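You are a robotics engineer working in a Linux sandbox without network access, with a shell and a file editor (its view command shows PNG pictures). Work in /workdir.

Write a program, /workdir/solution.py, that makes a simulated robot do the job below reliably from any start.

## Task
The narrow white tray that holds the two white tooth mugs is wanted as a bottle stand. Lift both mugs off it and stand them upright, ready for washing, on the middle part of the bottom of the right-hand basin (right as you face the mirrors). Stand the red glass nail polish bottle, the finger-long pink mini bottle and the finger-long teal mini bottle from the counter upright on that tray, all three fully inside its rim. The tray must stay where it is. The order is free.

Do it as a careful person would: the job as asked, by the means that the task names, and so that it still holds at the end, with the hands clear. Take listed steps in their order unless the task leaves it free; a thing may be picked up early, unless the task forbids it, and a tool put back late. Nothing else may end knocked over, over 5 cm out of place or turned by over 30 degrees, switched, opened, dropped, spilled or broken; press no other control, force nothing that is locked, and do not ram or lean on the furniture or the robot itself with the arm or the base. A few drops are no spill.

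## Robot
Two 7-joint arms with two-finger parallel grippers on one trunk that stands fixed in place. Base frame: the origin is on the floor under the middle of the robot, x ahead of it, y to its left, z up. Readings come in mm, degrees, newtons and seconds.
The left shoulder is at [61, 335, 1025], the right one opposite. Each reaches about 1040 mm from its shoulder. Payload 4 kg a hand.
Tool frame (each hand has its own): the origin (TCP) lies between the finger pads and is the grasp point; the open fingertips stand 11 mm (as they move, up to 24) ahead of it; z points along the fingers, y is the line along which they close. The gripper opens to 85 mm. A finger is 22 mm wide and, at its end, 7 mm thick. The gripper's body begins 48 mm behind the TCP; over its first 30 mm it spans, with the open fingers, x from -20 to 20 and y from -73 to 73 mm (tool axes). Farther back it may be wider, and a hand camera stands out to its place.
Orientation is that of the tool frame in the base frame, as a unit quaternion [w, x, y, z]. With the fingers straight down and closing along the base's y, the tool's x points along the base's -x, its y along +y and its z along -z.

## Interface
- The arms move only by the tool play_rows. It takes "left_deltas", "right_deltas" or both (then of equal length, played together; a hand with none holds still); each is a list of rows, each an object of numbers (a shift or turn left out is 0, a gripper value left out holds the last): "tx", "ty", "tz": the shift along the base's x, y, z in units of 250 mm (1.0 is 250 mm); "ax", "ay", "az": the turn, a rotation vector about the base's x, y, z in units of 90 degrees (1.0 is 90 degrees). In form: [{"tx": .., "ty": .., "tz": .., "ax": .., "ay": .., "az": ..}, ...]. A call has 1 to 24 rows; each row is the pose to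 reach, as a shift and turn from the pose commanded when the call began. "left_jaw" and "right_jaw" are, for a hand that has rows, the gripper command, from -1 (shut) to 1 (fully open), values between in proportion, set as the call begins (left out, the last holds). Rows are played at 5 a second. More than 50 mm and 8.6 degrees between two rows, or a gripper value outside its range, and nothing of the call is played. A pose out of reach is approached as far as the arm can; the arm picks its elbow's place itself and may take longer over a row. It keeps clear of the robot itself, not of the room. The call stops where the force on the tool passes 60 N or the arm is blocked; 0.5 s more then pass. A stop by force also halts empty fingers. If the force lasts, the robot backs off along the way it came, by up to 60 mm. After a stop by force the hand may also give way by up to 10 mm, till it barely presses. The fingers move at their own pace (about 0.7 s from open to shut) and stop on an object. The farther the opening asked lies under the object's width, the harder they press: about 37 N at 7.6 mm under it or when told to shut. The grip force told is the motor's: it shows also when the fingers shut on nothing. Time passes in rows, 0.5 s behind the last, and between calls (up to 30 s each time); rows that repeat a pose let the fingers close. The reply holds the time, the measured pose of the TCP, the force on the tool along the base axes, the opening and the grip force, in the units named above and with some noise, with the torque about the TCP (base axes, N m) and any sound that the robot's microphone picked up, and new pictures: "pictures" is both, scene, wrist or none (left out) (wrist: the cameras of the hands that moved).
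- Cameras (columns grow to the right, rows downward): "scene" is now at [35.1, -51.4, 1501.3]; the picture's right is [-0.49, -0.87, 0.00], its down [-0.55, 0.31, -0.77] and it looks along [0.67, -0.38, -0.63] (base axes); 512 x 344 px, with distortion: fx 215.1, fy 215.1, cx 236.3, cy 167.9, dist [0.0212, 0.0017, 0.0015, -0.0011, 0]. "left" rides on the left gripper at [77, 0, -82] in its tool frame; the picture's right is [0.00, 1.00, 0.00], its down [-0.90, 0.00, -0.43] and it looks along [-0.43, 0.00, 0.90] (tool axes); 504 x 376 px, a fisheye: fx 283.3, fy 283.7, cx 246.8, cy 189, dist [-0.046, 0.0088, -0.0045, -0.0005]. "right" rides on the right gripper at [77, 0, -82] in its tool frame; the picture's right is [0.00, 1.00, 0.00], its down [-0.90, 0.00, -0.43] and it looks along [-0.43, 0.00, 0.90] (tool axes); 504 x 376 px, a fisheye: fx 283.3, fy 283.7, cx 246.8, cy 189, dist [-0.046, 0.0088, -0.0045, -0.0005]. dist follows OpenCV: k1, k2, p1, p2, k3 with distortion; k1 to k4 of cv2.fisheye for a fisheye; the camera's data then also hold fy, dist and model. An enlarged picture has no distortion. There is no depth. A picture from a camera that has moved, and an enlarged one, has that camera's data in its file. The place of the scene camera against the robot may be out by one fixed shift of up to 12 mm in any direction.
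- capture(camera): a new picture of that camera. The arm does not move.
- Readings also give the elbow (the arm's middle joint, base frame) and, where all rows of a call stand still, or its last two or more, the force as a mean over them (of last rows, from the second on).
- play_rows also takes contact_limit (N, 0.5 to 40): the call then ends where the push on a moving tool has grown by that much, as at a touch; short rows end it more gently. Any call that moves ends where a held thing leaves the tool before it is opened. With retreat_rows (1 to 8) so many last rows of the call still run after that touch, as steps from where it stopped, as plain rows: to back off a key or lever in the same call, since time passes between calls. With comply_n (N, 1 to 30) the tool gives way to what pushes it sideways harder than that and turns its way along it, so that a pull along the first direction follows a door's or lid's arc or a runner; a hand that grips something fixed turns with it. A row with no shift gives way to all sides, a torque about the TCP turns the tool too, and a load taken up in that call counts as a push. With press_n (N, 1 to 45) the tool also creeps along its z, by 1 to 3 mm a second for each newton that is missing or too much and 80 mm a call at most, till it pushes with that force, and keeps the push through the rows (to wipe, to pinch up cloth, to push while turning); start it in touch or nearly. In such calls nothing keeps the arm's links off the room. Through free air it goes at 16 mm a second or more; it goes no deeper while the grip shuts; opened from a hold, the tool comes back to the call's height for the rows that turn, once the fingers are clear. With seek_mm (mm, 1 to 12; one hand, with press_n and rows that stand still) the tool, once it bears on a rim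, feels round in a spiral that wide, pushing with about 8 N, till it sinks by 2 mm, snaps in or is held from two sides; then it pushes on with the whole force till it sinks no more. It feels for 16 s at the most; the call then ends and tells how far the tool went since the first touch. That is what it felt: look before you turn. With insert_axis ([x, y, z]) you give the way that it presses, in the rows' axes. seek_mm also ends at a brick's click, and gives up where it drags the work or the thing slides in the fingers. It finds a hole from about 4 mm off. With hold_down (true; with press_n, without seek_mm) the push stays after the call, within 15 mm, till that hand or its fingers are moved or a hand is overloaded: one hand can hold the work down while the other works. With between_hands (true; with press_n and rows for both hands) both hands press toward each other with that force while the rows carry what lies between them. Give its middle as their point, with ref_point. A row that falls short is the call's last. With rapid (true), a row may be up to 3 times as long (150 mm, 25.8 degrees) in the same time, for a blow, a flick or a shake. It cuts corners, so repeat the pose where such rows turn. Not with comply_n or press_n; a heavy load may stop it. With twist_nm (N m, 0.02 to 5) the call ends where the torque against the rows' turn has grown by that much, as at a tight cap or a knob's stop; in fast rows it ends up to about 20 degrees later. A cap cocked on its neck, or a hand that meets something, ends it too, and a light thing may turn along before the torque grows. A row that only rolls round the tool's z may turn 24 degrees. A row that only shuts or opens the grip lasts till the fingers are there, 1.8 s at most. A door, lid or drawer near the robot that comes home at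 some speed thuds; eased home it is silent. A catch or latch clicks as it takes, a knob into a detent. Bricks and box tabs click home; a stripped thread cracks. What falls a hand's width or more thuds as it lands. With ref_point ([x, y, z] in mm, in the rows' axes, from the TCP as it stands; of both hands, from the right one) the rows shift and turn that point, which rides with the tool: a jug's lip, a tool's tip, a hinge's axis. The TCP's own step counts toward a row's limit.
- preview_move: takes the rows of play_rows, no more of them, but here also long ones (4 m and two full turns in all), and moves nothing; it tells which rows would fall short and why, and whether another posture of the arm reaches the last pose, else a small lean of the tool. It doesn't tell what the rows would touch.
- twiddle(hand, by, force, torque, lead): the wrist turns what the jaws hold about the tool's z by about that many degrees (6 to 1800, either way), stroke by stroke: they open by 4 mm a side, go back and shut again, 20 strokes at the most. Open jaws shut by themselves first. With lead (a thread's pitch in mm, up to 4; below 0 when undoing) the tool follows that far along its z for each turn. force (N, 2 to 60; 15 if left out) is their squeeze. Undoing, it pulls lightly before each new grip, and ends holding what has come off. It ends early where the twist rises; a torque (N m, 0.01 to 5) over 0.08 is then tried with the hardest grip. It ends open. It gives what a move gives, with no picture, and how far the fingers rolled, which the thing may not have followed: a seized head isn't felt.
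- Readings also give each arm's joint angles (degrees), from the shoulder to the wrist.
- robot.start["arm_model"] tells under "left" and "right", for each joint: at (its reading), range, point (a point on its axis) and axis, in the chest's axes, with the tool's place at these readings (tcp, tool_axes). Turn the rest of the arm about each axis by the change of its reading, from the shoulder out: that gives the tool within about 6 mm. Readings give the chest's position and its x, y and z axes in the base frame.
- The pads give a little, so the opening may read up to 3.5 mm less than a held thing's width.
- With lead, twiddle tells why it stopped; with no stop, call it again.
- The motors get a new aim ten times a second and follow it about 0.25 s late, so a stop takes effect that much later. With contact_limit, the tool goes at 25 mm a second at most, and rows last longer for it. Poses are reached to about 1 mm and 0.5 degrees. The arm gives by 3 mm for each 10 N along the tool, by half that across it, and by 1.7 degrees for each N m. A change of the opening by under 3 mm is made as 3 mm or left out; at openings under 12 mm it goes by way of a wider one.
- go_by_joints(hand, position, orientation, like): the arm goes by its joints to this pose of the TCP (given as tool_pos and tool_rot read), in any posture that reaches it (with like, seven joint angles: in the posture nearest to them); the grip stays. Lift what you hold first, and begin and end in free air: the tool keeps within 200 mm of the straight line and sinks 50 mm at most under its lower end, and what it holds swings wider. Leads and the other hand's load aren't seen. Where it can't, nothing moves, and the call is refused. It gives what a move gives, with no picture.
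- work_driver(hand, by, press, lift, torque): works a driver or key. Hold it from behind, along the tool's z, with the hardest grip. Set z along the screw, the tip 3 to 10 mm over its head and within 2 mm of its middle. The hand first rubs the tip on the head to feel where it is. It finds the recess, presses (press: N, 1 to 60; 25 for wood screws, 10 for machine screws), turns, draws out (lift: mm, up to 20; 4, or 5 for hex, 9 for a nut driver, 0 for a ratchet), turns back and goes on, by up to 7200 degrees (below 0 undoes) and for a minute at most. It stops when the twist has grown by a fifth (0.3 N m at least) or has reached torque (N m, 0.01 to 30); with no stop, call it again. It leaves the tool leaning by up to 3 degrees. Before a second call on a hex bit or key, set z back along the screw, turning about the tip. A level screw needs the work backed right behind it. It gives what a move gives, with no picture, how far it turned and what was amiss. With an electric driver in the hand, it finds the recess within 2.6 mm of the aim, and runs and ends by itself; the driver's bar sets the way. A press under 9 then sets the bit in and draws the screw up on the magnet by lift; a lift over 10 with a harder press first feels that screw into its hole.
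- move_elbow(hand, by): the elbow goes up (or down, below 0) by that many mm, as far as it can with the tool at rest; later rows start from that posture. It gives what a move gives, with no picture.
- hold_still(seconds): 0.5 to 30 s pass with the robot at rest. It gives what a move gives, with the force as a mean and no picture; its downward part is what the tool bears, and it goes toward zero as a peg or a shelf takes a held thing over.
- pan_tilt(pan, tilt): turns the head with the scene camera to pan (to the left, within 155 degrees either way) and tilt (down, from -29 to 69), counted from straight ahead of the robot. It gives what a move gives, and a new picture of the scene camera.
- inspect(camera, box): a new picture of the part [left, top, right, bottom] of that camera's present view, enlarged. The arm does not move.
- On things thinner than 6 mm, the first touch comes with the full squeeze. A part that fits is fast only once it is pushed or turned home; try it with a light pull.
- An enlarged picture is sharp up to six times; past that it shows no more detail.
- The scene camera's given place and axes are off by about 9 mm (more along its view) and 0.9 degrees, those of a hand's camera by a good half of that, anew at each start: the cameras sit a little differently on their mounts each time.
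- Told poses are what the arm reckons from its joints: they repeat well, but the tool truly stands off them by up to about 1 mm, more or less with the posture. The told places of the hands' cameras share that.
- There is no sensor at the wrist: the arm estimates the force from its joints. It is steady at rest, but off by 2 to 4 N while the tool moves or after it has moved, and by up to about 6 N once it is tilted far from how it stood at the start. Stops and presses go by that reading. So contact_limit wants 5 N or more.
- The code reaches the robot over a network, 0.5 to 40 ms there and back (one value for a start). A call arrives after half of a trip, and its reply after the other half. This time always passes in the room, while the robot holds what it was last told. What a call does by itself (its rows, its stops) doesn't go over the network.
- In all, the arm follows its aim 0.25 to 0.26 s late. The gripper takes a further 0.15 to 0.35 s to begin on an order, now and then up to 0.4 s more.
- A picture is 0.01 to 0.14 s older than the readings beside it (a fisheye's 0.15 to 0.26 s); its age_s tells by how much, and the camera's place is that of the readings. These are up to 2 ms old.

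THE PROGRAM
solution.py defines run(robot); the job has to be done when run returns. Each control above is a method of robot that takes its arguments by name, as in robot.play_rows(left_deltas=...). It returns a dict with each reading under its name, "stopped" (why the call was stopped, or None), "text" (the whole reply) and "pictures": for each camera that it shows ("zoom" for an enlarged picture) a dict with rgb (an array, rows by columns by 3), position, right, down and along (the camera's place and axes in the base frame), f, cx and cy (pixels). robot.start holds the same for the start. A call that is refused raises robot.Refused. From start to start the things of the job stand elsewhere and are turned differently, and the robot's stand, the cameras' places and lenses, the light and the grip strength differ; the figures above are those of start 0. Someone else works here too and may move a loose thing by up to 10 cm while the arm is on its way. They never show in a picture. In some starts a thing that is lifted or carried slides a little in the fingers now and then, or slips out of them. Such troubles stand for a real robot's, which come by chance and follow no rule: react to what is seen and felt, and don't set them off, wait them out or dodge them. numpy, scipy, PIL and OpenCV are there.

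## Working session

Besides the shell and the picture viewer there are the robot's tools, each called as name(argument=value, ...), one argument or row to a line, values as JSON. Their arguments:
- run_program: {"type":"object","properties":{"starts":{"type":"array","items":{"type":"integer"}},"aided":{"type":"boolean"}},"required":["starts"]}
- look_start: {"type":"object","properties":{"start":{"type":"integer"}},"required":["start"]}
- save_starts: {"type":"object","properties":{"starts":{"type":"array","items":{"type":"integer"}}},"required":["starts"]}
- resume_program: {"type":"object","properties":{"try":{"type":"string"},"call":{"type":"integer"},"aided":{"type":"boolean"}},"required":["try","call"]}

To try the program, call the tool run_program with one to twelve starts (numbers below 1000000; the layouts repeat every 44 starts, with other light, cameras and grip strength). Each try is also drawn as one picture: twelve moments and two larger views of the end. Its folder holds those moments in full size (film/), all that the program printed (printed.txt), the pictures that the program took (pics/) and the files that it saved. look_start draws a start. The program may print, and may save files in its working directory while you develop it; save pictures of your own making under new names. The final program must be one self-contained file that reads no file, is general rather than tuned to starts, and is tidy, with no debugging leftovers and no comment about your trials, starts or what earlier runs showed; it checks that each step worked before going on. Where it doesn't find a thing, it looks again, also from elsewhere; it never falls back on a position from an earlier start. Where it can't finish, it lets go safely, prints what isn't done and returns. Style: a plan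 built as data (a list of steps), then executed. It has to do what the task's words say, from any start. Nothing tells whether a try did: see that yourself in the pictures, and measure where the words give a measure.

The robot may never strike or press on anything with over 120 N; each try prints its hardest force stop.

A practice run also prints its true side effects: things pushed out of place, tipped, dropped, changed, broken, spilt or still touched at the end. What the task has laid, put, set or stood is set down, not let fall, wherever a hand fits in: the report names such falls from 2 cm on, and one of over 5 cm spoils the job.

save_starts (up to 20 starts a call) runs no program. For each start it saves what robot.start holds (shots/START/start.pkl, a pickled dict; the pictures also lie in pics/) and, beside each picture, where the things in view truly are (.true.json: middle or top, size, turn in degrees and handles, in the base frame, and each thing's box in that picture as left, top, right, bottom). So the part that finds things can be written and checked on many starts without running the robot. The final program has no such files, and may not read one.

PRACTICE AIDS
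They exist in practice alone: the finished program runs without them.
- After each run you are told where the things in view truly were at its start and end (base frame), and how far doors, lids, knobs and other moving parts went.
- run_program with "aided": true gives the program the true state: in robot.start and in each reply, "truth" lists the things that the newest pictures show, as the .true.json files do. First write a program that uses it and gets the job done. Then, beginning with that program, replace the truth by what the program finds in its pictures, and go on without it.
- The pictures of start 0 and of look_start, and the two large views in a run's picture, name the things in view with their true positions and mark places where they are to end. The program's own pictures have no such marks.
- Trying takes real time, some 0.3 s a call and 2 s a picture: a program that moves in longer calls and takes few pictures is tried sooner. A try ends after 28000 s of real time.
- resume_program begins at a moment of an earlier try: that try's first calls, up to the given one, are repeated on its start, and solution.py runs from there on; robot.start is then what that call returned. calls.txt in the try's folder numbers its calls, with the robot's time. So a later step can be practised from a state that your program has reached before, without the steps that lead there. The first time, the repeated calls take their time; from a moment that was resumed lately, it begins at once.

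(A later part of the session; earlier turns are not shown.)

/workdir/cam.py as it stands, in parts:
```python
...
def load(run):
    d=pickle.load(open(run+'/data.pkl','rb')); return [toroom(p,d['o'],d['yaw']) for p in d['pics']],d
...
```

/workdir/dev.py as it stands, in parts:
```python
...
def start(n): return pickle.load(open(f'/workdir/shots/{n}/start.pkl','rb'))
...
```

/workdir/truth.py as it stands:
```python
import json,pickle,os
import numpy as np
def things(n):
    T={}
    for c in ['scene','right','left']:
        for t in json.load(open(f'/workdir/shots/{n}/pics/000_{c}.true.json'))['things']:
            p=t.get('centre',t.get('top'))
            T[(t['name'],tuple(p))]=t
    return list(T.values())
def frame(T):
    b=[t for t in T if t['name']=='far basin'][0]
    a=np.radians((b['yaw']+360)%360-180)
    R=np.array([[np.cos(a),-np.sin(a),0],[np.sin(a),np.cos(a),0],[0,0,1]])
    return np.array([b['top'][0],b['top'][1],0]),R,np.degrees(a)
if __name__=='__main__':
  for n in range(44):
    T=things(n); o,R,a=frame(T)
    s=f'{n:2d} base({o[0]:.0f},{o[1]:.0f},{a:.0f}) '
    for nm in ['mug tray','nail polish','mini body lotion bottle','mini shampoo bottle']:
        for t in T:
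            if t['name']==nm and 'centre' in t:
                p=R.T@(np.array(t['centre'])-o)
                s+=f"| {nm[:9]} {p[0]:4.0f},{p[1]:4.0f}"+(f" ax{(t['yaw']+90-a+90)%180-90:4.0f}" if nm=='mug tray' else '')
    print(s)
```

```bash
cd /workdir && python truth.py && ls runs && cat e4.py && cat t8.py && python - <<'E'
import pickle
s=pickle.load(open('shots/0/start.pkl','rb'))
print(s.keys()); print(s['text'][:1500])
for h in ('left','right'):
    m=s['arm_model'][h]
    print(h, m if not isinstance(m,dict) else {k:v for k,v in m.items()})
E
```

```text
 0 base(662,-165,0) | mug tray  203,  99 ax  28| nail poli  137,-370| mini body   17,-404| mini sham  -72,-396
 1 base(612,-115,0) | mug tray  196, 104 ax  -8| nail poli  113,-482| mini body   -8,-527| mini sham   19,-398
 2 base(662,-165,0) | mug tray  209, 132 ax  49| nail poli  -73,-326| mini body  -62,-446| mini sham  120,-412
 3 base(612,-215,0) | mug tray  206, 124 ax  12| nail poli  -56,-372| mini body  -49,-449| mini sham   96,-454
 4 base(662,-165,0) | mug tray  213, 231 ax  82| nail poli   78,-414| mini body   59,-478| mini sham    4,-330
 5 base(662,-15,0) | mug tray  210, 142 ax  75| nail poli  -36,-393| mini body  -69,-318| mini sham  146,-367
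 6 base(612,-115,0) | mug tray  201,  92 ax  18| nail poli  120,-462| mini body   23,-402| mini sham  -35,-396
 7 base(662,-165,0) | mug tray  192, 132 ax -80| nail poli  -55,-402| mini body   94,-523| mini sham  133,-393
 8 base(612,-165,0) | mug tray  211, 166 ax  66| nail poli   87,-531| mini body  138,-398| mini sham   64,-419
 9 base(612,-165,0) | mug tray  202, 146 ax -15| nail poli   -1,-483| mini body   47,-349| mini sham  151,-348
10 base(662,-15,0) | mug tray  199, 188 ax  66| nail poli   61,-385| mini body  148,-529| mini sham   26,-314
11 base(612,35,0) | mug tray  200, 130 ax -10| nail poli   75,-315| mini body   63,-441| mini sham    1,-446
12 base(612,-165,0) | mug tray  202,  98 ax -33| nail poli   86,-433| mini body  140,-528| mini sham  -53,-368
13 base(351,-514,-45) | mug tray  234, 237 ax -90| nail poli  141,-375| mini body   43,-411| mini sham   28,-468
14 base(612,-165,0) | mug tray  223, 127 ax  80| nail poli    8,-319| mini body  149,-526| mini sham    6,-477
15 base(612,-165,0) | mug tray  199, 108 ax  62| nail poli   12,-476| mini body  -48,-400| mini sham   19,-416
16 base(612,35,0) | mug tray  206, 189 ax  73| nail poli   45,-490| mini body   99,-344| mini sham  -20,-312
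17 base(457,-479,-45) | mug tray  178, 212 ax  88| nail poli   95,-313| mini body  -64,-372| mini sham   75,-503
18 base(479,457,45) | mug tray  198, 163 ax -46| nail poli  112,-479| mini body  -21,-508| mini sham  107,-310
19 base(612,35,0) | mug tray  192, 122 ax -89| nail poli  117,-492| mini body   -2,-336| mini sham   56,-367
20 base(612,35,0) | mug tray  203, 202 ax -27| nail poli  157,-428| mini body   70,-378| mini sham  -63,-359
21 base(612,-65,0) | mug tray  201, 101 ax -41| nail poli   44,-421| mini body  -53,-434| mini sham  137,-313
22 base(612,-165,0) | mug tray  199, 217 ax -61| nail poli   78,-385| mini body  -78,-367| mini sham   40,-514
23 base(612,-115,0) | mug tray  226, 113 ax  81| nail poli   68,-325| mini body  -67,-524| mini sham   37,-438
24 base(662,-165,0) | mug tray  209, 156 ax -52| mini body   45,-452| mini sham  -47,-326
25 base(612,-165,0) | mug tray  215, 188 ax  75| nail poli  -36,-515| mini body  -78,-395| mini sham   27,-369
26 base(612,-65,0) | mug tray  232, 190 ax -90| nail poli   58,-343| mini body  147,-507| mini sham  -51,-401
27 base(612,-215,0) | mug tray  203, 174 ax  33| nail poli   41,-480| mini body   10,-353| mini sham  -63,-400
28 base(662,-215,0) | mug tray  232, 190 ax -90| nail poli  -14,-537| mini body   78,-445| mini sham  -31,-321
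29 base(612,-215,0) | mug tray  203, 141 ax  62| mini body  -45,-338
30 base(662,-165,0) | mug tray  203, 217 ax -63| nail poli  -57,-446| mini body   77,-522| mini sham   45,-453
31 base(612,-215,0) | mug tray  220, 200 ax -87| nail poli  -31,-358| mini body  -42,-501| mini sham  147,-381
32 base(549,387,45) | mug tray  236, 151 ax  87| nail poli   67,-473| mini body  -77,-337| mini sham  -45,-482
33 base(479,387,45) | mug tray  190, 214 ax  83| nail poli   13,-534| mini body   40,-313| mini sham   54,-479
34 base(612,-165,0) | mug tray  193, 215 ax -75| nail poli  -37,-533| mini body  -25,-365| mini sham   35,-473
35 base(662,-165,0) | mug tray  172, 109 ax -87| nail poli  -71,-432| mini body  136,-498| mini sham   93,-367
36 base(612,35,0) | mug tray  208, 149 ax  71| nail poli  -60,-463| mini body  101,-497| mini sham   82,-403
37 base(612,-265,0) | mug tray  232, 108 ax -88| nail poli  -48,-479| mini body   17,-318| mini sham   16,-424
38 base(612,-165,0) | mug tray  210, 115 ax   3| nail poli   36,-536| mini body   87,-499| mini sham  115,-420
39 base(612,-165,0) | mug tray  194, 166 ax  89| nail poli   92,-532| mini body  -28,-330| mini sham   88,-378
40 base(712,-65,0) | mug tray  210, 211 ax  52| nail poli   58,-515| mini body  -78,-318| mini sham    3,-488
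41 base(612,-165,0) | mug tray  198, 203 ax -68| nail poli   63,-430| mini body   17,-338| mini sham    8,-494
42 base(612,-165,0) | mug tray  205, 170 ax -57| nail poli  -28,-338| mini body    0,-527| mini sham  -53,-501
43 base(612,-115,0) | mug tray  196, 195 ax   8| nail poli  -77,-374| mini body  -17,-330| mini sham  102,-508
002_start1
005_start0
006_start13
007_start37
008_start14
009_start2
010_start2
def run(robot):
    x=X(robot); h='right'
    x.rmove('left',[-330,620,1150],0,10)
    jmove(x,h,[-150,-100,1130],0,10); x.rmove(h,[-60,-100,1060],0,10); x.call('hold_still',seconds=0.5); x.shot(h,tag='fing85')
    x.shot(h,[60,215,200,345],'fz'); x.shot(h,[300,215,440,345],'fz')
    T={t['name']:x.R.T@(np.array(t['centre'])-x.o) for t in robot.start['truth'] if 'centre' in t}
    def zoom(c,r):
        p=x.pics[-1];P=x.o+x.R@c;v=np.array([p['right'],p['down'],p['along']])@(P-p['position'])
        th=np.arctan2(np.hypot(*v[:2]),v[2]);px=v[:2]/np.hypot(*v[:2])*th*283+[247,189];s=r*283/np.linalg.norm(v)
        x.shot(h,[float(a) for a in np.clip([px[0]-s,px[1]-s,px[0]+s,px[1]+s],0,[504,376,504,376])],'z')
    for p,az,t in [([-20,-450,1050],0,20),([0,-480,1020],-30,30),([30,-500,1030],-60,30),([0,-520,1040],-80,25),([20,-400,1040],40,25)]:
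        x.rmove(h,p,az,t); x.shot(h,tag='ba')
    for n in ('nail polish','mini body lotion bottle','mini shampoo bottle'):
        x.rmove(h,T[n]+[-30,-10,130],20,40); x.shot(h,tag='ba'); zoom(T[n],60)
    x.rmove(h,[-100,-300,1100],0,30); x.rmove(h,[-100,100,1100],0,30)
    for off,az,t in [([-60,0,120],0,30),([-100,0,60],0,45)]:
        x.rmove(h,T['mug tray']+off,az,t); x.shot(h,tag='mug'); zoom(T['mug tray']+[0,0,30],95)
    x.rmove(h,[-100,100,1100],0,30); x.rmove(h,[-150,-60,1100],0,0)
    for roll in (0,90):
        x.rmove(h,[-150,-60,1050],-roll,0)
        jmove(x,'left',[-150,230,1130],-90,65,180); x.shot('left',tag='grip')
    x.rmove(h,[-150,-60,1050],-90,0,jaw=40);x.call('hold_still',seconds=1.0); x.shot('left',tag='grip')
    x.save()
from dev import *
NAME={'nail polish':'nail polish','mini body lotion bottle':'pink mini bottle','mini shampoo bottle':'teal mini bottle'}
def stand(z): return lambda g:(np.c_[g,np.full(len(g),z)],np.tile(UP,(len(g),1)))
if __name__=='__main__':
  ims=[]
  V,d,room=runviews('runs/010_start2')
  T={t['name']:room.inverse().apply(t['centre']) for t in d['truth'] if 'centre' in t}
  for i in (3,8,9,11,13):
    for k,n in NAME.items():
        t=time.time();p,e,c=fit_thing(V[i],SHAPES[n],stand(813),grid(np.arange(-90,270,4),np.arange(-640,-300,4)),[3,3]);print(i,n,(p.place-T[k])[:2],round(e,2),round(c,2),round(time.time()-t,2))
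  for i in (14,15,16,17):
    v=V[i];im=v.rgb.astype(np.uint8);v.blind=cv2.dilate(ramp(colour_maps(v)['dark'],.5,.9),np.ones((5,5)))
    for k in range(3):
        t=time.time();p,e,c=fit_thing(v,MUG,stand(929),grid(np.arange(150,262,3),np.arange(-280,330,3)),[2,2]);print(i,'mug',p.place,round(e,2),round(c,2),round(time.time()-t,2))
        if k<2:
            hide_thing(v,MUG,p);o=thing_outline(v,MUG,p.place[None],UP[None]);draw(v,o[0][o[2]>0],im=im)
    t=time.time();p,q=fit_tray(v,grid(np.arange(160,250,4),np.arange(50,290,4),np.arange(-90,90,6)));print('tray',p.place,to_vector(p.turn),q,time.time()-t)
    draw(v,tray_outline()[0]@p.turn.T+p.place*[1,1,0],(255,0,0),im);ims.append(im)
  mont(ims[1::2],'v/a.png',2)
dict_keys(['stopped', 'text', 'clock', 'left_tool_pos', 'left_tool_rot', 'left_ft_force', 'left_torque', 'left_gripper_width', 'left_gripper_force', 'left_joint angles', 'left_elbow', 'right_tool_pos', 'right_tool_rot', 'right_ft_force', 'right_torque', 'right_gripper_width', 'right_gripper_force', 'right_joint angles', 'right_elbow', 'chest position', 'chest axes', 'head pan, tilt', 'pictures', 'arm_model'])
clock: 0.0
left_tool_pos: [377.9, 475.2, 1177.2]
left_tool_rot: [0.0, 0.001, 1.0, 0.0]
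left_ft_force: [0.0, 0.0, 0.0]
left_torque: [0.0, 0.0, 0.0]
left_gripper_width: 85.2
left_gripper_force: 0.1
left_joint angles: [11.2, 5.3, 41.2, 78.1, -3.5, 98.0, -150.6]
left_elbow: [103.3, 328.2, 1443.1]
right_tool_pos: [399.5, -369.3, 1148.8]
right_tool_rot: [0.001, 0.001, 1.0, 0.001]
right_ft_force: [0.0, 0.0, 0.0]
right_torque: [0.0, 0.0, 0.0]
right_gripper_width: 85.2
right_gripper_force: 0.0
right_joint angles: [109.6, -32.7, 72.4, 85.3, 32.0, 103.3, 147.9]
right_elbow: [144.0, -536.1, 1382.2]
chest position: [0.0, 0.2, 1024.9]
chest axes: [[1.0, 0.0, 0.0], [0.0, 1.0, 0.0], [0.0, 0.0, 1.0]]
head pan, tilt: [-29.4, 39.4]
left {'at': [11.23, 5.28, 41.2, 78.06, -3.52, 97.99, -150.58], 'range': [[-175.0, 175.0], [-126.0, 126.0], [-175.0, 175.0], [2.0, 145.0], [-175.0, 175.0], [-117.0, 117.0], [-175.0, 175.0]], 'point': [[60.0, 330.0, -128.4], [61.0, 335.3, 0.0], [81.3, 337.8, 209.5], [103.4, 328.5, 418.6], [286.5, 424.2, 447.0], [378.0, 475.5, 461.7], [378.0, 475.2, 294.2]], 'axis': [[0.0, 0.0, -1.0], [0.1947, 0.9809, 0.0], [0.0902, -0.0179, 0.9958], [-0.4969, 0.8657, 0.0606], [0.8631, 0.4857, 0.1383], [-0.4904, 0.8715, -0.0003], [-0.0005, -0.0006, -1.0]], 'slides': [False, False, False, False, False, False, False], 'tcp': [377.9, 475.1, 152.2], 'tool_axes': [[-1.0, 0.001, 0.0005], [0.001, 1.0, -0.0006], [-0.0005, -0.0006, -1.0]]}
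right {'at': [109.55, -32.73, 72.35, 85.31, 31.96, 103.34, 147.87], 'range': [[-175.0, 175.0], [-126.0, 126.0], [-175.0, 175.0], [2.0, 145.0], [-175.0, 175.0], [-117.0, 117.0], [-175.0, 175.0]], 'point': [[60.0, -330.0, -128.4], [65.1, -328.2, 0.0], [109.1, -433.3, 177.0], [143.7, -536.3, 357.2], [312.1, -424.7, 408.9], [399.3, -369.9, 433.5], [399.4, -369.5, 266.0]], 'axis': [[0.0, 0.0, 1.0], [-0.9423, -0.3346, 0.0], [-0.181, 0.5096, -0.8412], [-0.5539, 0.654, 0.5153], [-0.8248, -0.5156, -0.2322], [-0.5302, 0.8479, 0.0005], [-0.0009, -0.0012, 1.0]], 'slides': [False, False, False, False, False, False, False], 'tcp': [399.5, -369.4, 124.0], 'tool_axes': [[-1.0, 0.0019, -0.0009], [0.0019, 1.0, 0.0012], [0.0009, 0.0012, -1.0]]}
```

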